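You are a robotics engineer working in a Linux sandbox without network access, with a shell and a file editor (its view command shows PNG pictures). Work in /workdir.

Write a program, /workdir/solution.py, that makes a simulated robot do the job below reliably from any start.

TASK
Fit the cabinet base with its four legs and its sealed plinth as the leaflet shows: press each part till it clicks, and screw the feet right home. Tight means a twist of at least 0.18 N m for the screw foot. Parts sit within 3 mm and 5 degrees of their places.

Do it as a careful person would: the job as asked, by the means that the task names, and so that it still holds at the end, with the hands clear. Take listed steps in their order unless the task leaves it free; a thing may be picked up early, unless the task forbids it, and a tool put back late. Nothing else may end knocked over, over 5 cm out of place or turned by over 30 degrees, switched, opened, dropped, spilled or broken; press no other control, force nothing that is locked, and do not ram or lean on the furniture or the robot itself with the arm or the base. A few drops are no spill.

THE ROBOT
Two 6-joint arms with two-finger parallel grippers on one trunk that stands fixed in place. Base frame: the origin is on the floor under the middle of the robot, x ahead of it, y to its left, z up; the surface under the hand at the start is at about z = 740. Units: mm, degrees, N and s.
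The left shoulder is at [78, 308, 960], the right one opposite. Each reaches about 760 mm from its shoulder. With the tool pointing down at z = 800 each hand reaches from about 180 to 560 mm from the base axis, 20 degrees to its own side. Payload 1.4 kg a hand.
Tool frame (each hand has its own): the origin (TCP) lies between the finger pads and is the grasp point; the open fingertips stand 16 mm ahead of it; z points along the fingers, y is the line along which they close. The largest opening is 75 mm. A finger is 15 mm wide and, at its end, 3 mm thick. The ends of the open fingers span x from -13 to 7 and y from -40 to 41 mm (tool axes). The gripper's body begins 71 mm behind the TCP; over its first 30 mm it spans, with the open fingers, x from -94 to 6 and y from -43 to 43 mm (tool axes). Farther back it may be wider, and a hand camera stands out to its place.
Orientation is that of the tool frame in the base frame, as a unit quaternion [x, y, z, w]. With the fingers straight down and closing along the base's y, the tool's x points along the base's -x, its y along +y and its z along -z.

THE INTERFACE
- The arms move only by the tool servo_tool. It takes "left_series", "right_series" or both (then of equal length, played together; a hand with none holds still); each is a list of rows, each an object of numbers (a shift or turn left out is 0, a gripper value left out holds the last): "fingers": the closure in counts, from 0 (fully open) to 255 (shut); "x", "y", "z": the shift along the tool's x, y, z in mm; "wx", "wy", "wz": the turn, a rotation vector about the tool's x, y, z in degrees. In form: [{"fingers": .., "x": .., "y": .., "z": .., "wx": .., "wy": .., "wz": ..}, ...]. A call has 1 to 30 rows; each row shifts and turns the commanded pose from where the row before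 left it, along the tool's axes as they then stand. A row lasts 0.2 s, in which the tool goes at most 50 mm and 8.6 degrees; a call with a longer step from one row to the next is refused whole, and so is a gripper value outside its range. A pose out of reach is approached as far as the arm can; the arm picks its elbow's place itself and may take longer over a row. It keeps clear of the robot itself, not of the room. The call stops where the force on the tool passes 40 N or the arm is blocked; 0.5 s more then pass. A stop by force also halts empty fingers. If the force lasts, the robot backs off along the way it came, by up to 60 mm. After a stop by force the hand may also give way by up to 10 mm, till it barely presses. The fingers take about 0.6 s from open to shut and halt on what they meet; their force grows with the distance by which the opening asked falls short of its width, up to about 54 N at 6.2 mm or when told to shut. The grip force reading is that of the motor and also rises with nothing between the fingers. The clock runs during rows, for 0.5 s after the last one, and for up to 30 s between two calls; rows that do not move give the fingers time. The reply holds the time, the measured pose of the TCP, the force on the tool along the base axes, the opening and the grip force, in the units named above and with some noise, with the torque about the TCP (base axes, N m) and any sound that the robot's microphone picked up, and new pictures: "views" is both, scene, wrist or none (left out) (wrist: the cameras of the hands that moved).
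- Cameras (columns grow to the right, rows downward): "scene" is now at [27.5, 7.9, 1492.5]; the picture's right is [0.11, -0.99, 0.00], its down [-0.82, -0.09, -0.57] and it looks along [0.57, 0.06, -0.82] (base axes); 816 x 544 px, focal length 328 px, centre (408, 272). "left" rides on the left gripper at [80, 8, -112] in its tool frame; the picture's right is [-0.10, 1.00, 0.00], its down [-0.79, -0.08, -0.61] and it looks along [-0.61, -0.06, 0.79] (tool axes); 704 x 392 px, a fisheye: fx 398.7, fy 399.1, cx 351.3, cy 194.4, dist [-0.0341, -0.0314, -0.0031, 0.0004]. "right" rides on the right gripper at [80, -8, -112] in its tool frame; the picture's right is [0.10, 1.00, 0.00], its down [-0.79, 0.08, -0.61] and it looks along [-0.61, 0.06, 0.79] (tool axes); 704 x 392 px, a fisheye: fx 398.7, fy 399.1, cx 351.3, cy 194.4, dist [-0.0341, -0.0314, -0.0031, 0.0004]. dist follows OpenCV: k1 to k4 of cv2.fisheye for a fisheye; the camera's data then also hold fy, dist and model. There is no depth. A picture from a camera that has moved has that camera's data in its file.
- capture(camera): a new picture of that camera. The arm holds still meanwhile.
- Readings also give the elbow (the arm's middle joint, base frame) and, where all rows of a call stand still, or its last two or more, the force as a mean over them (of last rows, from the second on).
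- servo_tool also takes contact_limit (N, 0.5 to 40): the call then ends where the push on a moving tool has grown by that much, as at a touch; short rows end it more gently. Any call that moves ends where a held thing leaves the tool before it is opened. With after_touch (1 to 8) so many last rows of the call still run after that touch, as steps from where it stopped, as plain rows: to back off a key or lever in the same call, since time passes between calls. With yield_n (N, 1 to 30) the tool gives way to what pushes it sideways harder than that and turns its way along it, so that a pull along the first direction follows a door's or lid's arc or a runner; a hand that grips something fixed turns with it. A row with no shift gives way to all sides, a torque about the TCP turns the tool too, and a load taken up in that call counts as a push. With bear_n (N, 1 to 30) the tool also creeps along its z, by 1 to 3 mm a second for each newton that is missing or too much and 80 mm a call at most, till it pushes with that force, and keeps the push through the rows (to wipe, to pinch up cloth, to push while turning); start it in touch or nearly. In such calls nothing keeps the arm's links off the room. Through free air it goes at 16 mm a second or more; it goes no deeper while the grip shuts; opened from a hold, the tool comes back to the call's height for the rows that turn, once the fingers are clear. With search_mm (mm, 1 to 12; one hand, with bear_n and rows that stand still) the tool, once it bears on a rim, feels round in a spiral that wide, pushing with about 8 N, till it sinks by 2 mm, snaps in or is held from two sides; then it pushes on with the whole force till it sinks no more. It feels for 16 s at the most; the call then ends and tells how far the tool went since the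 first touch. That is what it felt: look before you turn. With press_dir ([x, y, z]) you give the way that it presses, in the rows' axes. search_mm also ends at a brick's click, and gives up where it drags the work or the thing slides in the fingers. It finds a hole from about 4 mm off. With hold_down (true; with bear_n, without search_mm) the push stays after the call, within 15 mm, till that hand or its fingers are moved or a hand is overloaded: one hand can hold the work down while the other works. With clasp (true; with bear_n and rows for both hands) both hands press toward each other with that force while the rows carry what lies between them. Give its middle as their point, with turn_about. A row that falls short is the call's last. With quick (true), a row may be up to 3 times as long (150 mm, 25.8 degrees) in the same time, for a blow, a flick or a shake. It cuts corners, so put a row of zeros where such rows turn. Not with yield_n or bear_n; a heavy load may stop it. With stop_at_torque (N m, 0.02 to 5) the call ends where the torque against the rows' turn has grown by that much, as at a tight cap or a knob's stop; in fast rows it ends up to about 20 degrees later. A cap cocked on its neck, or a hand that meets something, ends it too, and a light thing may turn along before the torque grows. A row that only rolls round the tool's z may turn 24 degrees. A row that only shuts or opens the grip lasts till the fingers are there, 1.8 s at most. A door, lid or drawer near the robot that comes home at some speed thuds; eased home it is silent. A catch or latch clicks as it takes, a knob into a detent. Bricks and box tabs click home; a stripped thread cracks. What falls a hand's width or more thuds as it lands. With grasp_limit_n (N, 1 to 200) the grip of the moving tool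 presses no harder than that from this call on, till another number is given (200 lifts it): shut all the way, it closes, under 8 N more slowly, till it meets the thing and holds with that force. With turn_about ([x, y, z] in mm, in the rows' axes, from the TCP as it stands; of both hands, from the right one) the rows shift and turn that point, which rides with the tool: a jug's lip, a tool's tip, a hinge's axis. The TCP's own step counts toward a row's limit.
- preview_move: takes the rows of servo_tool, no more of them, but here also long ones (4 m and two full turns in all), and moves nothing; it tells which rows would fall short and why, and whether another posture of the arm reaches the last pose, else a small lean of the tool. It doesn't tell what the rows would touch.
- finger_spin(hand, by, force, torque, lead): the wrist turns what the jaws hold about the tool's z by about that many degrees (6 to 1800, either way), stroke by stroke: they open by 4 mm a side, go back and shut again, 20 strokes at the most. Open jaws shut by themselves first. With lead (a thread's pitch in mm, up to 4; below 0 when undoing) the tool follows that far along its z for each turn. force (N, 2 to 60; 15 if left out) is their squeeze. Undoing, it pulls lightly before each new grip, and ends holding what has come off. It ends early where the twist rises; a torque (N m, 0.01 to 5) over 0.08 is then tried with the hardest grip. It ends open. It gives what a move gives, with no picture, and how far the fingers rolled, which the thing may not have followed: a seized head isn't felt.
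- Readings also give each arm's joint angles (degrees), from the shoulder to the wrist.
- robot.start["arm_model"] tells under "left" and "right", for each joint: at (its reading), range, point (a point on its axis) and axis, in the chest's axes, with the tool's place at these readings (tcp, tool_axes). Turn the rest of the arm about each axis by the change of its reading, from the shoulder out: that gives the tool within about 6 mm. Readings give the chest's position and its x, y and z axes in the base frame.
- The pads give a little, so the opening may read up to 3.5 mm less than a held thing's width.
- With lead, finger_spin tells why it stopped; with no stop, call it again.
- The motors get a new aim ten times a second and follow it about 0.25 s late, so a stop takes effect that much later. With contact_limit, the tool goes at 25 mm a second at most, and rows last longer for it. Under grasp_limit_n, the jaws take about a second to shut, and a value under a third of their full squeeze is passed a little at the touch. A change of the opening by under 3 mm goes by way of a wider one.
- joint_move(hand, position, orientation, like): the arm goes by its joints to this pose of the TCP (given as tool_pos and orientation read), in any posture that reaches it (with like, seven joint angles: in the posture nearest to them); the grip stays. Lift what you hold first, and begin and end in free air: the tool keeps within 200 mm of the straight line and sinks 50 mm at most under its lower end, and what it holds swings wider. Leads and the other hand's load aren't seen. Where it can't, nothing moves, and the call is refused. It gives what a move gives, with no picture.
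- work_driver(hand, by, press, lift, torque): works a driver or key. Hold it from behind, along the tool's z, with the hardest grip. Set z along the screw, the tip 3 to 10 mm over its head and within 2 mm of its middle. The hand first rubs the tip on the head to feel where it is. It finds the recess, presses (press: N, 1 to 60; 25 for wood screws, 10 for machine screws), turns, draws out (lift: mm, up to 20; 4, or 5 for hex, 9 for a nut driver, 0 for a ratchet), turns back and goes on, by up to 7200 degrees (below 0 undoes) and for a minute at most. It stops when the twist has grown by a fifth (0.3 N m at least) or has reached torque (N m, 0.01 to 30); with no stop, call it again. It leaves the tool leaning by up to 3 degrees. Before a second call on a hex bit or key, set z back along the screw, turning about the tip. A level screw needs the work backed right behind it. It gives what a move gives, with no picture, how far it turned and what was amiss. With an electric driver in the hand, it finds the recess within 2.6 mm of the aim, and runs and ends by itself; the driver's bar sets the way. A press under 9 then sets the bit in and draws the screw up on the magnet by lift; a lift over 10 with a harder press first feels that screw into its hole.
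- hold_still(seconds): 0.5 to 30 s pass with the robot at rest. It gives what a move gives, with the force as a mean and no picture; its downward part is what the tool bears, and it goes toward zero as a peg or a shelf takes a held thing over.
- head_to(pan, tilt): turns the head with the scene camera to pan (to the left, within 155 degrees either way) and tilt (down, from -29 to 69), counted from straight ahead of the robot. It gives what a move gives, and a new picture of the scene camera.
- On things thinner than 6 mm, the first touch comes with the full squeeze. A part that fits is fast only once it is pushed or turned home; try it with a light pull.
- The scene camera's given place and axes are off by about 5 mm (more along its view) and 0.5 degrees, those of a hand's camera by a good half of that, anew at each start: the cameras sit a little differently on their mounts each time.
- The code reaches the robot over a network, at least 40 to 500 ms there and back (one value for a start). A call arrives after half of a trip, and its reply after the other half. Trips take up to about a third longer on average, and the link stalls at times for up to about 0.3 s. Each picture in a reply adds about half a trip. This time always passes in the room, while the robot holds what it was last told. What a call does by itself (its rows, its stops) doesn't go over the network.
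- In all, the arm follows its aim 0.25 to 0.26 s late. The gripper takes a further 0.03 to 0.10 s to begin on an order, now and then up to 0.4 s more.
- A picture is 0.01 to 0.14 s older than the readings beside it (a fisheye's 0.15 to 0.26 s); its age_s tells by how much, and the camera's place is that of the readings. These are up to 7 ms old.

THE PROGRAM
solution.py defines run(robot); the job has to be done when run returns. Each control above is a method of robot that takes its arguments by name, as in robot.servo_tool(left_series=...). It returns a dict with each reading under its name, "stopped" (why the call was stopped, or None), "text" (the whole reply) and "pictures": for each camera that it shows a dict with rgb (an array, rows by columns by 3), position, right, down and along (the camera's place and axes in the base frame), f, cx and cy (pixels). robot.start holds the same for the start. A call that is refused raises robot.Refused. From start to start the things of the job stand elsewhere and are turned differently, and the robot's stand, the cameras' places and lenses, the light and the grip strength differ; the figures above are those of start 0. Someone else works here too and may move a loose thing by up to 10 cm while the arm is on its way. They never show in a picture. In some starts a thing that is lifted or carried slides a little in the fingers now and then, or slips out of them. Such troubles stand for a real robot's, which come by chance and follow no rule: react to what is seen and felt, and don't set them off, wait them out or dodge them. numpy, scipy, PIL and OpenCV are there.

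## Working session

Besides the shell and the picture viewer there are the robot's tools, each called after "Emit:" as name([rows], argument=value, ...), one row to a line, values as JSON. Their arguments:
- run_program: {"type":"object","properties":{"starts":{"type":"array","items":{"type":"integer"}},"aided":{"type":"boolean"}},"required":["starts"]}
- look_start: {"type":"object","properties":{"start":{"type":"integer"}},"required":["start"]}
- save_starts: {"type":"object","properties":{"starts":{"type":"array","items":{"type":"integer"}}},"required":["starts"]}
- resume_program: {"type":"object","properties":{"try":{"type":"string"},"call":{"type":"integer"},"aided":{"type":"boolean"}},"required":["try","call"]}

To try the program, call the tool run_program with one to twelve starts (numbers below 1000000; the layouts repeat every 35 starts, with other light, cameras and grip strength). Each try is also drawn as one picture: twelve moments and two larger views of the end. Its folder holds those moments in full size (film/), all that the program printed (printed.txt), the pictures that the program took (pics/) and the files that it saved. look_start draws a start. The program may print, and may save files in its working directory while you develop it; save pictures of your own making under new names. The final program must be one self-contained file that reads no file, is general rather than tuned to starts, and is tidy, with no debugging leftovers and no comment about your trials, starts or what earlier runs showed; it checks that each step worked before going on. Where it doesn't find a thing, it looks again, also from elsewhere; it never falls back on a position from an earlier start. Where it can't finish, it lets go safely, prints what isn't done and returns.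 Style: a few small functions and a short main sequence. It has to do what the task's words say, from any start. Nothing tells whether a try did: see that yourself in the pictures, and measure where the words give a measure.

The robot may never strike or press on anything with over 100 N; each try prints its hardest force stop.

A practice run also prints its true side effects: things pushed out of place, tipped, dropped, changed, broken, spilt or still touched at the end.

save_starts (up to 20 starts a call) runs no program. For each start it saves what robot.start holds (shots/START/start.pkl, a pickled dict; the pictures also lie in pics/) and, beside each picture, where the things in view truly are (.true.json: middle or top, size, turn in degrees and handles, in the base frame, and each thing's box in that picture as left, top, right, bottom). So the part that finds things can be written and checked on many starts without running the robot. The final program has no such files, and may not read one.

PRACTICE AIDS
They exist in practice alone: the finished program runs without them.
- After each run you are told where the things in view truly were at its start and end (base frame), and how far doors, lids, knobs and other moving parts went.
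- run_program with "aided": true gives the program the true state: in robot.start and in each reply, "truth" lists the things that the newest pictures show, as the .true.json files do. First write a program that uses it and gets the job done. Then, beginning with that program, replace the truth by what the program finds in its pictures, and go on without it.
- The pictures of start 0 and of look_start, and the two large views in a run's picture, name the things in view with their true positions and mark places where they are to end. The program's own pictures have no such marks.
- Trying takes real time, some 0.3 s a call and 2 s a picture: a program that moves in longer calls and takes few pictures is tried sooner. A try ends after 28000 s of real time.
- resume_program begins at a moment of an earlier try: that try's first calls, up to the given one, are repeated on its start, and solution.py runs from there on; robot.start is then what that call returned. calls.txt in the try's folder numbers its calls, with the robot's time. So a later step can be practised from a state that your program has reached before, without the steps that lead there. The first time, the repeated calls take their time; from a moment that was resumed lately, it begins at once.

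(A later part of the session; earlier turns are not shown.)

Emit:
run_program(starts=[1,2,3,5,7,8,9,11,14,16,19,22], aided=true)

```text
start 1: the program ran to its end; ended at 916 s after 360 calls; force stops 0; side effects: none; picture: runs/025_start1/film.png
truly, at the start (base frame, mm): cabinet base panel middle [328.0, -54.0, 749.0], turned -90.0 degrees; plinth clip middle [501.0, 219.0, 773.0], turned 78.0 degrees; plinth clip middle [372.0, -359.0, 773.0], turned -56.0 degrees; plinth board middle [363.0, -456.0, 792.0], turned -178.0 degrees; leg socket middle [373.0, 367.0, 765.0], turned -156.0 degrees; leg tube middle [314.0, 221.0, 786.0], turned -92.0 degrees; screw foot middle [477.0, 301.0, 762.0], turned -92.0 degrees; leg socket middle [197.0, -369.0, 771.0], turned -90.0 degrees; leg tube middle [197.0, -284.0, 786.0], turned -90.0 degrees; screw foot middle [388.0, -581.0, 759.0], turned 68.0 degrees; leg socket middle [505.0, 429.0, 757.0], turned 140.0 degrees; leg tube middle [394.0, 218.0, 786.0], turned -92.0 degrees; screw foot middle [609.0, 302.0, 760.0], turned 2.0 degrees; leg socket middle [413.0, -239.0, 770.0], turned 171.0 degrees; leg tube middle [574.0, -230.0, 779.0], turned 49.0 degrees; screw foot middle [626.0, -347.0, 759.0], turned -168.0 degrees
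truly, at the end (base frame, mm): cabinet base panel middle [328.0, -54.0, 749.0], turned -90.0 degrees; plinth clip middle [501.0, 219.0, 773.0], turned 78.0 degrees; plinth clip middle [372.0, -359.0, 773.0], turned -56.0 degrees; plinth board middle [363.0, -456.0, 792.0], turned -178.0 degrees; leg socket middle [228.0, 61.0, 765.0], turned 102.0 degrees; leg tube middle [314.0, 221.0, 786.0], turned -92.0 degrees; screw foot middle [477.0, 301.0, 762.0], turned -92.0 degrees; leg socket middle [228.0, -169.0, 765.0], turned -61.0 degrees; leg tube middle [197.0, -284.0, 786.0], turned -90.0 degrees; leg socket middle [505.0, 429.0, 757.0], turned 140.0 degrees; leg tube middle [394.0, 218.0, 786.0], turned -92.0 degrees; screw foot middle [609.0, 302.0, 760.0], turned 2.0 degrees; leg socket middle [373.0, -169.0, 765.0], turned 171.0 degrees; screw foot middle [626.0, -347.0, 759.0], turned -168.0 degrees; plinth seal middle [440.0, 396.0, 748.0], turned -1.0 degrees; leg kitting board middle [317.0, -329.0, 752.0], turned -90.0 degrees
EXC k
    checkpoint(bench)  #DBG
    ~~~~~~~~~~^^^^^^^
  File "solution.py", line 1910, in checkpoint
    if _LOG[-1][2]['t']>TMAX or sum(t.home for t in b.things)>=NMAX: raise KeyError('stop')
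                                                                     ^^^^^^^^^^^^^^^^^^^^^^
KeyError: 'stop'

start 2: the program ran to its end; ended at 1376 s after 670 calls; force stops 0; side effects: none; picture: runs/025_start2/film.png
truly, at the start (base frame, mm): cabinet base panel middle [377.0, -26.0, 749.0], turned -85.0 degrees; plinth clip middle [403.0, 235.0, 773.0], turned 79.0 degrees; plinth clip middle [431.0, -253.0, 773.0], turned -102.0 degrees; plinth board middle [335.0, -416.0, 792.0], turned -178.0 degrees; leg socket middle [297.0, 493.0, 757.0], turned -142.0 degrees; leg tube middle [216.0, 233.0, 786.0], turned -91.0 degrees; screw foot middle [377.0, 316.0, 762.0], turned -91.0 degrees; leg socket middle [228.0, -334.0, 771.0], turned -90.0 degrees; leg tube middle [227.0, -249.0, 786.0], turned -90.0 degrees; screw foot middle [256.0, -500.0, 759.0], turned -31.0 degrees; leg socket middle [551.0, 302.0, 757.0], turned -81.0 degrees; leg tube middle [296.0, 232.0, 786.0], turned -91.0 degrees; screw foot middle [547.0, 194.0, 759.0], turned 163.0 degrees; leg socket middle [541.0, -210.0, 757.0], turned 80.0 degrees; leg tube middle [307.0, -249.0, 786.0], turned -90.0 degrees; screw foot middle [468.0, -333.0, 762.0], turned -90.0 degrees
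truly, at the end (base frame, mm): cabinet base panel middle [501.0, -75.0, 749.0], turned 167.0 degrees; plinth clip middle [602.0, -153.0, 794.0], turned 169.0 degrees; plinth clip middle [377.0, -103.0, 794.0], turned 168.0 degrees; plinth board middle [335.0, -416.0, 792.0], turned -178.0 degrees; leg socket middle [635.0, -3.0, 765.0], turned 25.0 degrees; leg tube middle [603.0, -144.0, 803.0], turned 107.0 degrees; screw foot middle [377.0, 324.0, 762.0], turned -88.0 degrees; leg socket middle [410.0, 48.0, 765.0], turned -162.0 degrees; leg tube middle [410.0, 48.0, 803.0], turned -118.0 degrees; screw foot middle [256.0, -500.0, 759.0], turned -31.0 degrees; leg socket middle [603.0, -144.0, 765.0], turned 146.0 degrees; leg tube middle [635.0, -3.0, 803.0], turned 135.0 degrees; screw foot middle [562.0, 197.0, 759.0], turned 178.0 degrees; leg socket middle [378.0, -94.0, 765.0], turned 81.0 degrees; leg tube middle [378.0, -94.0, 803.0], turned 168.0 degrees; screw foot middle [378.0, -94.0, 840.0], turned -166.0 degrees
EXC k
    checkpoint(bench)  #DBG
    ~~~~~~~~~~^^^^^^^
  File "solution.py", line 1910, in checkpoint
    if _LOG[-1][2]['t']>TMAX or sum(t.home for t in b.things)>=NMAX: raise KeyError('stop')
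                                                                     ^^^^^^^^^^^^^^^^^^^^^^
KeyError: 'stop'

start 3: the program ran to its end; ended at 939 s after 417 calls; force stops 0; side effects: none; picture: runs/025_start3/film.png
truly, at the start (base frame, mm): cabinet base panel middle [329.0, -52.0, 749.0], turned -88.0 degrees; plinth clip middle [455.0, 171.0, 773.0], turned 33.0 degrees; plinth clip middle [412.0, -284.0, 773.0], turned -100.0 degrees; plinth board middle [392.0, -455.0, 792.0], turned -178.0 degrees; leg socket middle [267.0, 418.0, 757.0], turned -122.0 degrees; leg tube middle [214.0, 176.0, 786.0], turned -92.0 degrees; screw foot middle [377.0, 257.0, 762.0], turned -92.0 degrees; leg socket middle [291.0, -235.0, 769.0], turned -175.0 degrees; leg tube middle [225.0, -567.0, 779.0], turned -123.0 degrees; screw foot middle [372.0, -366.0, 762.0], turned -88.0 degrees; leg socket middle [353.0, 318.0, 764.0], turned -63.0 degrees; leg tube middle [294.0, 174.0, 786.0], turned -92.0 degrees; screw foot middle [648.0, 257.0, 759.0], turned -2.0 degrees; leg socket middle [508.0, -271.0, 760.0], turned -55.0 degrees; leg tube middle [534.0, -157.0, 779.0], turned 121.0 degrees; screw foot middle [388.0, -562.0, 759.0], turned -69.0 degrees
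truly, at the end (base frame, mm): cabinet base panel middle [328.0, -54.0, 749.0], turned -87.0 degrees; plinth clip middle [455.0, 171.0, 773.0], turned 33.0 degrees; plinth clip middle [386.0, -168.0, 794.0], turned -87.0 degrees; plinth board middle [392.0, -455.0, 792.0], turned -178.0 degrees; leg socket middle [223.0, 56.0, 765.0], turned 151.0 degrees; leg tube middle [223.0, 56.0, 803.0], turned -135.0 degrees; screw foot middle [375.0, 257.0, 762.0], turned -90.0 degrees; leg socket middle [378.0, -167.0, 765.0], turned -158.0 degrees; leg tube middle [233.0, -174.0, 803.0], turned 0.0 degrees; screw foot middle [372.0, -366.0, 762.0], turned -88.0 degrees; leg socket middle [233.0, -174.0, 765.0], turned -16.0 degrees; leg tube middle [368.0, 62.0, 803.0], turned 149.0 degrees; screw foot middle [648.0, 257.0, 759.0], turned -2.0 degrees; leg socket middle [368.0, 62.0, 765.0], turned -8.0 degrees; leg tube middle [378.0, -167.0, 803.0], turned 154.0 degrees; plinth seal middle [345.0, 360.0, 748.0], turned 1.0 degrees
EXC k
    checkpoint(bench)  #DBG
    ~~~~~~~~~~^^^^^^^
  File "solution.py", line 1910, in checkpoint
    if _LOG[-1][2]['t']>TMAX or sum(t.home for t in b.things)>=NMAX: raise KeyError('stop')
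                                                                     ^^^^^^^^^^^^^^^^^^^^^^
KeyError: 'stop'

start 5: the program ran to its end; ended at 1017 s after 496 calls; force stops 0; side effects: none; picture: runs/025_start5/film.png
truly, at the start (base frame, mm): cabinet base panel middle [426.0, 54.0, 749.0], turned -83.0 degrees; plinth clip middle [563.0, 277.0, 773.0], turned -111.0 degrees; plinth clip middle [518.0, -189.0, 773.0], turned 119.0 degrees; plinth board middle [445.0, -360.0, 792.0], turned 180.0 degrees; leg socket middle [325.0, 365.0, 771.0], turned -90.0 degrees; leg tube middle [325.0, 280.0, 786.0], turned -90.0 degrees; screw foot middle [485.0, 365.0, 762.0], turned -90.0 degrees; leg socket middle [302.0, -279.0, 771.0], turned -87.0 degrees; leg tube middle [298.0, -194.0, 786.0], turned -87.0 degrees; screw foot middle [462.0, -270.0, 762.0], turned -87.0 degrees; leg socket middle [339.0, 429.0, 758.0], turned 76.0 degrees; leg tube middle [405.0, 280.0, 786.0], turned -90.0 degrees; screw foot middle [388.0, 534.0, 759.0], turned -179.0 degrees; leg socket middle [382.0, -274.0, 771.0], turned -87.0 degrees; leg tube middle [643.0, 132.0, 779.0], turned -61.0 degrees; screw foot middle [509.0, -452.0, 759.0], turned -9.0 degrees
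truly, at the end (base frame, mm): cabinet base panel middle [426.0, 54.0, 749.0], turned -84.0 degrees; plinth clip middle [466.0, 173.0, 794.0], turned -90.0 degrees; plinth clip middle [492.0, -54.0, 794.0], turned -84.0 degrees; plinth board middle [445.0, -360.0, 792.0], turned 180.0 degrees; leg socket middle [458.0, 173.0, 765.0], turned -129.0 degrees; leg tube middle [314.0, 157.0, 803.0], turned -114.0 degrees; screw foot middle [485.0, 365.0, 762.0], turned -90.0 degrees; leg socket middle [340.0, -71.0, 765.0], turned -50.0 degrees; leg tube middle [340.0, -71.0, 803.0], turned -80.0 degrees; screw foot middle [462.0, -270.0, 762.0], turned -87.0 degrees; leg socket middle [314.0, 157.0, 765.0], turned -37.0 degrees; leg tube middle [458.0, 173.0, 803.0], turned -113.0 degrees; screw foot middle [388.0, 534.0, 759.0], turned -179.0 degrees; leg socket middle [484.0, -55.0, 765.0], turned -50.0 degrees; leg tube middle [484.0, -55.0, 803.0], turned -70.0 degrees; screw foot middle [509.0, -452.0, 759.0], turned -9.0 degrees
EXC k
    checkpoint(bench)  #DBG
    ~~~~~~~~~~^^^^^^^
  File "solution.py", line 1910, in checkpoint
    if _LOG[-1][2]['t']>TMAX or sum(t.home for t in b.things)>=NMAX: raise KeyError('stop')
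                                                                     ^^^^^^^^^^^^^^^^^^^^^^
KeyError: 'stop'

start 7: the program ran to its end; ended at 962 s after 419 calls; force stops 0; side effects: none; picture: runs/025_start7/film.png
truly, at the start (base frame, mm): cabinet base panel middle [426.0, -96.0, 749.0], turned -90.0 degrees; plinth clip middle [454.0, 154.0, 773.0], turned 63.0 degrees; plinth clip middle [470.0, -397.0, 773.0], turned -46.0 degrees; plinth board middle [436.0, -535.0, 792.0], turned -173.0 degrees; leg socket middle [583.0, 361.0, 757.0], turned -73.0 degrees; leg tube middle [306.0, 125.0, 786.0], turned -86.0 degrees; screw foot middle [671.0, 118.0, 759.0], turned 96.0 degrees; leg socket middle [310.0, -417.0, 771.0], turned -88.0 degrees; leg tube middle [307.0, -332.0, 786.0], turned -88.0 degrees; screw foot middle [637.0, -274.0, 759.0], turned -14.0 degrees; leg socket middle [488.0, 336.0, 757.0], turned -58.0 degrees; leg tube middle [386.0, 131.0, 786.0], turned -86.0 degrees; screw foot middle [716.0, 197.0, 759.0], turned 31.0 degrees; leg socket middle [390.0, -414.0, 771.0], turned -88.0 degrees; leg tube middle [386.0, -329.0, 786.0], turned -88.0 degrees; screw foot middle [613.0, -388.0, 760.0], turned 24.0 degrees
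truly, at the end (base frame, mm): cabinet base panel middle [426.0, -96.0, 749.0], turned -90.0 degrees; plinth clip middle [454.0, 154.0, 773.0], turned 63.0 degrees; plinth clip middle [470.0, -397.0, 773.0], turned -46.0 degrees; plinth board middle [436.0, -535.0, 792.0], turned -173.0 degrees; leg socket middle [471.0, 19.0, 765.0], turned -117.0 degrees; leg tube middle [471.0, -211.0, 803.0], turned -129.0 degrees; screw foot middle [671.0, 118.0, 759.0], turned 96.0 degrees; leg socket middle [471.0, -211.0, 765.0], turned -42.0 degrees; leg tube middle [326.0, 19.0, 803.0], turned 135.0 degrees; screw foot middle [637.0, -274.0, 759.0], turned -14.0 degrees; leg socket middle [326.0, 19.0, 765.0], turned -43.0 degrees; leg tube middle [471.0, 19.0, 803.0], turned -86.0 degrees; screw foot middle [716.0, 197.0, 759.0], turned 31.0 degrees; leg socket middle [326.0, -211.0, 765.0], turned -58.0 degrees; leg tube middle [326.0, -211.0, 803.0], turned -57.0 degrees; screw foot middle [613.0, -388.0, 760.0], turned 24.0 degrees
EXC k
    checkpoint(bench)  #DBG
    ~~~~~~~~~~^^^^^^^
  File "solution.py", line 1910, in checkpoint
    if _LOG[-1][2]['t']>TMAX or sum(t.home for t in b.things)>=NMAX: raise KeyError('stop')
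                                                                     ^^^^^^^^^^^^^^^^^^^^^^
KeyError: 'stop'

start 8: the program ran to its end; ended at 923 s after 409 calls; force stops 0; side effects: none; picture: runs/025_start8/film.png
truly, at the start (base frame, mm): cabinet base panel middle [364.0, -41.0, 749.0], turned -87.0 degrees; plinth clip middle [514.0, 192.0, 773.0], turned -149.0 degrees; plinth clip middle [424.0, -297.0, 773.0], turned 132.0 degrees; plinth board middle [386.0, -465.0, 792.0], turned 177.0 degrees; leg socket middle [430.0, 410.0, 757.0], turned -140.0 degrees; leg tube middle [241.0, 359.0, 779.0], turned 16.0 degrees; screw foot middle [435.0, 265.0, 762.0], turned -90.0 degrees; leg socket middle [276.0, -383.0, 771.0], turned -89.0 degrees; leg tube middle [319.0, -586.0, 779.0], turned -85.0 degrees; screw foot middle [436.0, -381.0, 762.0], turned -89.0 degrees; leg socket middle [575.0, 304.0, 760.0], turned 17.0 degrees; leg tube middle [587.0, -24.0, 779.0], turned 9.0 degrees; screw foot middle [673.0, 180.0, 759.0], turned -44.0 degrees; leg socket middle [211.0, -195.0, 758.0], turned -105.0 degrees; leg tube middle [355.0, -297.0, 786.0], turned -89.0 degrees; screw foot middle [577.0, -391.0, 760.0], turned -172.0 degrees
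truly, at the end (base frame, mm): cabinet base panel middle [364.0, -42.0, 749.0], turned -87.0 degrees; plinth clip middle [413.0, 75.0, 794.0], turned -88.0 degrees; plinth clip middle [423.0, -154.0, 794.0], turned -87.0 degrees; plinth board middle [386.0, -465.0, 792.0], turned 177.0 degrees; leg socket middle [404.0, 75.0, 765.0], turned 177.0 degrees; leg tube middle [259.0, 69.0, 803.0], turned -72.0 degrees; screw foot middle [435.0, 265.0, 762.0], turned -90.0 degrees; leg socket middle [259.0, 69.0, 765.0], turned -26.0 degrees; leg tube middle [269.0, -161.0, 803.0], turned -9.0 degrees; screw foot middle [436.0, -381.0, 762.0], turned -89.0 degrees; leg socket middle [414.0, -155.0, 765.0], turned -43.0 degrees; leg tube middle [404.0, 75.0, 803.0], turned 27.0 degrees; screw foot middle [673.0, 180.0, 759.0], turned -44.0 degrees; leg socket middle [269.0, -161.0, 765.0], turned -22.0 degrees; leg tube middle [414.0, -155.0, 803.0], turned -72.0 degrees; screw foot middle [577.0, -391.0, 760.0], turned -172.0 degrees
EXC k
    checkpoint(bench)  #DBG
    ~~~~~~~~~~^^^^^^^
  File "solution.py", line 1910, in checkpoint
    if _LOG[-1][2]['t']>TMAX or sum(t.home for t in b.things)>=NMAX: raise KeyError('stop')
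                                                                     ^^^^^^^^^^^^^^^^^^^^^^
KeyError: 'stop'

start 9: the program did not end by itself; ended at 556 s after 216 calls; force stops 0; side effects: none; picture: runs/025_start9/film.png
truly, at the start (base frame, mm): cabinet base panel middle [420.0, -44.0, 749.0], turned -86.0 degrees; plinth clip middle [559.0, 204.0, 773.0], turned -158.0 degrees; plinth clip middle [386.0, -355.0, 773.0], turned -142.0 degrees; plinth board middle [491.0, -475.0, 792.0], turned 177.0 degrees; leg socket middle [318.0, 334.0, 757.0], turned -41.0 degrees; leg tube middle [325.0, 180.0, 786.0], turned -90.0 degrees; screw foot middle [485.0, 265.0, 762.0], turned -90.0 degrees; leg socket middle [276.0, -217.0, 758.0], turned 104.0 degrees; leg tube middle [308.0, -284.0, 786.0], turned -86.0 degrees; screw foot middle [474.0, -356.0, 762.0], turned -86.0 degrees; leg socket middle [535.0, 475.0, 758.0], turned 51.0 degrees; leg tube middle [405.0, 180.0, 786.0], turned -90.0 degrees; screw foot middle [701.0, 190.0, 759.0], turned -113.0 degrees; leg socket middle [604.0, -230.0, 760.0], turned 60.0 degrees; leg tube middle [388.0, -277.0, 786.0], turned -86.0 degrees; screw foot middle [669.0, -382.0, 759.0], turned 15.0 degrees
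truly, at the end (base frame, mm): cabinet base panel middle [420.0, -44.0, 749.0], turned -86.0 degrees; plinth clip middle [559.0, 204.0, 773.0], turned -158.0 degrees; plinth clip middle [386.0, -355.0, 773.0], turned -142.0 degrees; plinth board middle [491.0, -475.0, 792.0], turned 177.0 degrees; leg socket middle [318.0, 334.0, 757.0], turned -41.0 degrees; leg tube middle [325.0, 180.0, 786.0], turned -90.0 degrees; screw foot middle [485.0, 265.0, 762.0], turned -90.0 degrees; leg socket middle [276.0, -217.0, 758.0], turned 104.0 degrees; leg tube middle [308.0, -284.0, 786.0], turned -86.0 degrees; screw foot middle [474.0, -356.0, 762.0], turned -86.0 degrees; leg socket middle [535.0, 475.0, 758.0], turned 51.0 degrees; leg tube middle [405.0, 180.0, 786.0], turned -90.0 degrees; screw foot middle [701.0, 190.0, 759.0], turned -113.0 degrees; leg socket middle [604.0, -230.0, 760.0], turned 60.0 degrees; leg tube middle [388.0, -277.0, 786.0], turned -86.0 degrees; screw foot middle [669.0, -382.0, 759.0], turned 15.0 degrees

start 11: the program ran to its end; ended at 1363 s after 578 calls; force stops 0; side effects: none; picture: runs/025_start11/film.png
truly, at the start (base frame, mm): cabinet base panel middle [320.0, -94.0, 749.0], turned -86.0 degrees; plinth clip middle [338.0, 212.0, 773.0], turned 113.0 degrees; plinth clip middle [437.0, -350.0, 773.0], turned 56.0 degrees; plinth board middle [385.0, -521.0, 792.0], turned -177.0 degrees; leg socket middle [447.0, 324.0, 757.0], turned -69.0 degrees; leg tube middle [225.0, 130.0, 786.0], turned -90.0 degrees; screw foot middle [663.0, 69.0, 759.0], turned -43.0 degrees; leg socket middle [210.0, -405.0, 771.0], turned -94.0 degrees; leg tube middle [216.0, -320.0, 786.0], turned -94.0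 degrees; screw foot middle [370.0, -416.0, 762.0], turned -94.0 degrees; leg socket middle [357.0, 311.0, 758.0], turned -13.0 degrees; leg tube middle [305.0, 130.0, 786.0], turned -90.0 degrees; screw foot middle [465.0, 215.0, 762.0], turned -90.0 degrees; leg socket middle [535.0, -190.0, 757.0], turned 23.0 degrees; leg tube middle [296.0, -326.0, 786.0], turned -94.0 degrees; screw foot middle [549.0, -378.0, 759.0], turned 161.0 degrees
truly, at the end (base frame, mm): cabinet base panel middle [321.0, -95.0, 749.0], turned -86.0 degrees; plinth clip middle [338.0, 212.0, 773.0], turned 113.0 degrees; plinth clip middle [382.0, -205.0, 794.0], turned -83.0 degrees; plinth board middle [385.0, -521.0, 792.0], turned -177.0 degrees; leg socket middle [213.0, 13.0, 765.0], turned -95.0 degrees; leg tube middle [357.0, 23.0, 803.0], turned -102.0 degrees; screw foot middle [663.0, 69.0, 759.0], turned -43.0 degrees; leg socket middle [229.0, -216.0, 765.0], turned -59.0 degrees; leg tube middle [229.0, -216.0, 803.0], turned -31.0 degrees; screw foot middle [370.0, -416.0, 762.0], turned -94.0 degrees; leg socket middle [357.0, 23.0, 765.0], turned -45.0 degrees; leg tube middle [213.0, 13.0, 803.0], turned -117.0 degrees; screw foot middle [465.0, 215.0, 762.0], turned -90.0 degrees; leg socket middle [374.0, -206.0, 765.0], turned 28.0 degrees; leg tube middle [374.0, -206.0, 803.0], turned -75.0 degrees; screw foot middle [549.0, -378.0, 759.0], turned 161.0 degrees
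EXC k
    checkpoint(bench)  #DBG
    ~~~~~~~~~~^^^^^^^
  File "solution.py", line 1910, in checkpoint
    if _LOG[-1][2]['t']>TMAX or sum(t.home for t in b.things)>=NMAX: raise KeyError('stop')
                                                                     ^^^^^^^^^^^^^^^^^^^^^^
KeyError: 'stop'

start 14: the program ran to its end; ended at 935 s after 440 calls; force stops 0; side effects: none; picture: runs/025_start14/film.png
truly, at the start (base frame, mm): cabinet base panel middle [311.0, -101.0, 749.0], turned -94.0 degrees; plinth clip middle [382.0, 127.0, 773.0], turned 151.0 degrees; plinth clip middle [417.0, -404.0, 773.0], turned -144.0 degrees; plinth board middle [409.0, -502.0, 792.0], turned 175.0 degrees; leg socket middle [488.0, 383.0, 758.0], turned -40.0 degrees; leg tube middle [585.0, 178.0, 779.0], turned 170.0 degrees; screw foot middle [385.0, 215.0, 762.0], turned -90.0 degrees; leg socket middle [225.0, -415.0, 771.0], turned -90.0 degrees; leg tube middle [225.0, -330.0, 786.0], turned -90.0 degrees; screw foot middle [525.0, -229.0, 759.0], turned 13.0 degrees; leg socket middle [332.0, 362.0, 758.0], turned 34.0 degrees; leg tube middle [305.0, 130.0, 786.0], turned -90.0 degrees; screw foot middle [465.0, 215.0, 762.0], turned -90.0 degrees; leg socket middle [340.0, -615.0, 757.0], turned -150.0 degrees; leg tube middle [305.0, -330.0, 786.0], turned -90.0 degrees; screw foot middle [627.0, -384.0, 759.0], turned 156.0 degrees
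truly, at the end (base frame, mm): cabinet base panel middle [311.0, -100.0, 749.0], turned -94.0 degrees; plinth clip middle [450.0, 139.0, 773.0], turned 144.0 degrees; plinth clip middle [357.0, -219.0, 794.0], turned -93.0 degrees; plinth board middle [409.0, -502.0, 792.0], turned 175.0 degrees; leg socket middle [364.0, 11.0, 765.0], turned -91.0 degrees; leg tube middle [364.0, 11.0, 803.0], turned 120.0 degrees; screw foot middle [385.0, 215.0, 762.0], turned -90.0 degrees; leg socket middle [348.0, -218.0, 765.0], turned -6.0 degrees; leg tube middle [204.0, -209.0, 803.0], turned -49.0 degrees; screw foot middle [525.0, -229.0, 759.0], turned 13.0 degrees; leg socket middle [219.0, 21.0, 765.0], turned -50.0 degrees; leg tube middle [219.0, 21.0, 803.0], turned -109.0 degrees; screw foot middle [465.0, 215.0, 762.0], turned -90.0 degrees; leg socket middle [204.0, -209.0, 765.0], turned -110.0 degrees; leg tube middle [348.0, -218.0, 803.0], turned -64.0 degrees; screw foot middle [627.0, -384.0, 759.0], turned 156.0 degrees
EXC k
    checkpoint(bench)  #DBG
    ~~~~~~~~~~^^^^^^^
  File "solution.py", line 1910, in checkpoint
    if _LOG[-1][2]['t']>TMAX or sum(t.home for t in b.things)>=NMAX: raise KeyError('stop')
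                                                                     ^^^^^^^^^^^^^^^^^^^^^^
KeyError: 'stop'

start 16: the program ran to its end; ended at 914 s after 441 calls; force stops 0; side effects: none; picture: runs/025_start16/film.png
truly, at the start (base frame, mm): cabinet base panel middle [420.0, -64.0, 749.0], turned -91.0 degrees; plinth clip middle [440.0, 193.0, 773.0], turned -118.0 degrees; plinth clip middle [476.0, -359.0, 773.0], turned -141.0 degrees; plinth board middle [369.0, -451.0, 792.0], turned -180.0 degrees; leg socket middle [437.0, 428.0, 757.0], turned 58.0 degrees; leg tube middle [234.0, 112.0, 779.0], turned 165.0 degrees; screw foot middle [424.0, 290.0, 762.0], turned -90.0 degrees; leg socket middle [265.0, -368.0, 771.0], turned -89.0 degrees; leg tube middle [263.0, -283.0, 786.0], turned -89.0 degrees; screw foot middle [478.0, -533.0, 759.0], turned -95.0 degrees; leg socket middle [594.0, 84.0, 757.0], turned 6.0 degrees; leg tube middle [344.0, 205.0, 786.0], turned -90.0 degrees; screw foot middle [600.0, 231.0, 759.0], turned -164.0 degrees; leg socket middle [345.0, -367.0, 771.0], turned -89.0 degrees; leg tube middle [620.0, -203.0, 779.0], turned -102.0 degrees; screw foot middle [556.0, -356.0, 761.0], turned 68.0 degrees
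truly, at the end (base frame, mm): cabinet base panel middle [420.0, -64.0, 749.0], turned -91.0 degrees; plinth clip middle [475.0, 50.0, 794.0], turned -92.0 degrees; plinth clip middle [476.0, -359.0, 773.0], turned -141.0 degrees; plinth board middle [369.0, -451.0, 792.0], turned -180.0 degrees; leg socket middle [322.0, 52.0, 765.0], turned -48.0 degrees; leg tube middle [322.0, 52.0, 803.0], turned 164.0 degrees; screw foot middle [424.0, 290.0, 762.0], turned -90.0 degrees; leg socket middle [318.0, -178.0, 765.0], turned -60.0 degrees; leg tube middle [318.0, -178.0, 803.0], turned -60.0 degrees; screw foot middle [478.0, -533.0, 759.0], turned -95.0 degrees; leg socket middle [467.0, 50.0, 765.0], turned -10.0 degrees; leg tube middle [467.0, 50.0, 803.0], turned -106.0 degrees; screw foot middle [600.0, 231.0, 759.0], turned -164.0 degrees; leg socket middle [463.0, -180.0, 765.0], turned -75.0 degrees; leg tube middle [463.0, -180.0, 803.0], turned -102.0 degrees; screw foot middle [557.0, -356.0, 760.0], turned 69.0 degrees
EXC k
    checkpoint(bench)  #DBG
    ~~~~~~~~~~^^^^^^^
  File "solution.py", line 1910, in checkpoint
    if _LOG[-1][2]['t']>TMAX or sum(t.home for t in b.things)>=NMAX: raise KeyError('stop')
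                                                                     ^^^^^^^^^^^^^^^^^^^^^^
KeyError: 'stop'

start 19: the program ran to its end; ended at 1168 s after 531 calls; force stops 0; side effects: none; picture: runs/025_start19/film.png
truly, at the start (base frame, mm): cabinet base panel middle [389.0, 13.0, 749.0], turned -93.0 degrees; plinth clip middle [415.0, 310.0, 773.0], turned 121.0 degrees; plinth clip middle [472.0, -232.0, 773.0], turned 28.0 degrees; plinth board middle [453.0, -456.0, 792.0], turned 160.0 degrees; leg socket middle [251.0, 435.0, 758.0], turned -93.0 degrees; leg tube middle [549.0, 491.0, 779.0], turned -114.0 degrees; screw foot middle [614.0, 330.0, 759.0], turned 129.0 degrees; leg socket middle [315.0, -212.0, 771.0], turned -111.0 degrees; leg tube middle [241.0, -221.0, 786.0], turned -89.0 degrees; screw foot middle [403.0, -303.0, 762.0], turned -89.0 degrees; leg socket middle [370.0, 488.0, 757.0], turned -43.0 degrees; leg tube middle [355.0, 230.0, 786.0], turned -90.0 degrees; screw foot middle [599.0, 235.0, 759.0], turned 63.0 degrees; leg socket middle [323.0, -304.0, 771.0], turned -89.0 degrees; leg tube middle [583.0, -211.0, 779.0], turned 170.0 degrees; screw foot middle [644.0, -287.0, 759.0], turned 29.0 degrees
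truly, at the end (base frame, mm): cabinet base panel middle [390.0, 14.0, 749.0], turned -93.0 degrees; plinth clip middle [448.0, 125.0, 794.0], turned -98.0 degrees; plinth clip middle [472.0, -232.0, 773.0], turned 28.0 degrees; plinth board middle [453.0, -456.0, 792.0], turned 160.0 degrees; leg socket middle [295.0, 133.0, 765.0], turned 160.0 degrees; leg tube middle [440.0, 126.0, 803.0], turned -149.0 degrees; screw foot middle [614.0, 330.0, 759.0], turned 129.0 degrees; leg socket middle [429.0, -103.0, 765.0], turned -99.0 degrees; leg tube middle [285.0, -97.0, 803.0], turned -92.0 degrees; screw foot middle [403.0, -303.0, 762.0], turned -89.0 degrees; leg socket middle [440.0, 126.0, 765.0], turned -32.0 degrees; leg tube middle [295.0, 133.0, 803.0], turned -108.0 degrees; screw foot middle [599.0, 235.0, 759.0], turned 63.0 degrees; leg socket middle [285.0, -97.0, 765.0], turned -47.0 degrees; leg tube middle [429.0, -103.0, 803.0], turned -177.0 degrees; screw foot middle [644.0, -287.0, 759.0], turned 29.0 degrees
EXC k
    checkpoint(bench)  #DBG
    ~~~~~~~~~~^^^^^^^
  File "solution.py", line 1910, in checkpoint
    if _LOG[-1][2]['t']>TMAX or sum(t.home for t in b.things)>=NMAX: raise KeyError('stop')
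                                                                     ^^^^^^^^^^^^^^^^^^^^^^
KeyError: 'stop'

start 22: the program ran to its end; ended at 857 s after 422 calls; force stops 0; side effects: none; picture: runs/025_start22/film.png
truly, at the start (base frame, mm): cabinet base panel middle [380.0, -87.0, 749.0], turned -91.0 degrees; plinth clip middle [462.0, 134.0, 773.0], turned 80.0 degrees; plinth clip middle [441.0, -304.0, 773.0], turned 124.0 degrees; plinth board middle [432.0, -503.0, 792.0], turned 168.0 degrees; leg socket middle [415.0, 381.0, 757.0], turned -22.0 degrees; leg tube middle [275.0, 130.0, 786.0], turned -90.0 degrees; screw foot middle [435.0, 215.0, 762.0], turned -90.0 degrees; leg socket middle [259.0, -395.0, 771.0], turned -90.0 degrees; leg tube middle [259.0, -310.0, 786.0], turned -90.0 degrees; screw foot middle [419.0, -394.0, 762.0], turned -90.0 degrees; leg socket middle [335.0, 275.0, 760.0], turned -13.0 degrees; leg tube middle [639.0, 224.0, 758.0], turned 88.0 degrees; screw foot middle [572.0, 152.0, 760.0], turned -83.0 degrees; leg socket middle [339.0, -395.0, 771.0], turned -90.0 degrees; leg tube middle [339.0, -310.0, 786.0], turned -90.0 degrees; screw foot middle [564.0, -358.0, 758.0], turned 146.0 degrees
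truly, at the end (base frame, mm): cabinet base panel middle [380.0, -87.0, 749.0], turned -91.0 degrees; plinth clip middle [462.0, 134.0, 773.0], turned 80.0 degrees; plinth clip middle [441.0, -304.0, 773.0], turned 124.0 degrees; plinth board middle [432.0, -503.0, 792.0], turned 168.0 degrees; leg socket middle [427.0, 27.0, 765.0], turned -37.0 degrees; leg tube middle [282.0, 30.0, 803.0], turned -91.0 degrees; screw foot middle [435.0, 215.0, 762.0], turned -90.0 degrees; leg socket middle [278.0, -200.0, 765.0], turned -75.0 degrees; leg tube middle [423.0, -203.0, 803.0], turned -46.0 degrees; screw foot middle [419.0, -394.0, 762.0], turned -90.0 degrees; leg socket middle [282.0, 30.0, 765.0], turned -132.0 degrees; leg tube middle [639.0, 224.0, 758.0], turned 88.0 degrees; screw foot middle [572.0, 152.0, 760.0], turned -83.0 degrees; leg socket middle [423.0, -203.0, 765.0], turned -60.0 degrees; leg tube middle [278.0, -200.0, 803.0], turned -61.0 degrees; screw foot middle [564.0, -358.0, 758.0], turned 146.0 degrees
```

```bash
cd /workdir; ls runs | tail -14; cat dev/lg.sh; wc -l src/*.py; for k in 1 2 3 5 7 8 9 11 14 16 19 22; do echo "--- $k"; wc -l runs/025_start$k/log.txt; grep -E "Setback" runs/025_start$k/log.txt | cut -c1-200; done
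```

```text
024_start34
024_start4
025_start1
025_start11
025_start14
025_start16
025_start19
025_start2
025_start22
025_start3
025_start5
025_start7
025_start8
025_start9
#!/bin/bash
# lg.sh run from to
awk -v a=${2:-0} -v b=${3:-99999} '{n=$1; gsub(/[][]/,"",n); if ($1 !~ /^\[[0-9]+\]$/) n=last; last=n; if (n+0>=a && n+0<=b) print}' /workdir/runs/$1/log.txt | sed -e 's/  */ /g; s/\[ /[/g; s/ \]/]/g; s/own \[[^]]*\]//; s/\.0,/,/g; s/\.0\]/]/g' | cut -c1-${W:-170}
   92 src/a_geometry.py
  144 src/b_shapes.py
  196 src/c_views.py
  234 src/d_arm.py
  156 src/e_bench.py
  121 src/f_calibrate.py
  307 src/g_survey.py
  201 src/h_grasp.py
  147 src/i_insert.py
   89 src/j_screw.py
  156 src/k_main.py
 1843 total
--- 1
137 runs/025_start1/log.txt
[154] Setback: the left arm was stopped in row 2 (left hand): the held thing left the tool; the commanded pose is now the measured one
--- 2
688 runs/025_start2/log.txt
[101] Setback: the leg socket is not where it was
[122] Setback: the leg socket is not where it was
[661] Setback: the panel is not where it was
--- 3
283 runs/025_start3/log.txt
[301] Setback: the panel is not where it was
--- 5
275 runs/025_start5/log.txt
[328] Setback: a plinth clip is not quite home
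[350] Setback: a plinth clip is not quite home
[364] Setback: the plinth clip is not where it was
--- 7
303 runs/025_start7/log.txt
[267] Setback: the leg tube is not where it was
[346] Setback: the panel is not where it was
--- 8
290 runs/025_start8/log.txt
[270] Setback: the leg tube is not where it was
[401] Setback: a plinth clip is not quite home
--- 9
63 runs/025_start9/log.txt
--- 11
268 runs/025_start11/log.txt
[344] Setback: a plinth clip is not quite home
[366] Setback: a plinth clip is not quite home
[387] Setback: a plinth clip is not quite home
[401] Setback: the plinth clip is not where it was
--- 14
275 runs/025_start14/log.txt
[119] Setback: the leg socket has moved in the fingers
[146] Setback: the leg socket has moved in the fingers
[174] Setback: the leg socket has moved in the fingers
[267] Setback: the panel is not where it was
--- 16
338 runs/025_start16/log.txt
[355] Setback: the leg tube does not go in
[433] Setback: a plinth clip is not quite home
--- 19
257 runs/025_start19/log.txt
[339] Setback: a plinth clip is not quite home
[363] Setback: a plinth clip is not quite home
[377] Setback: the plinth clip is not where it was
--- 22
292 runs/025_start22/log.txt
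[282] Setback: the leg socket does not go in
[408] Setback: a leg tube or its place cannot be reached
[412] Setback: a leg tube or its place cannot be reached
[416] Setback: a leg tube or its place cannot be reached
[420] Setback: a leg tube or its place cannot be reached
```

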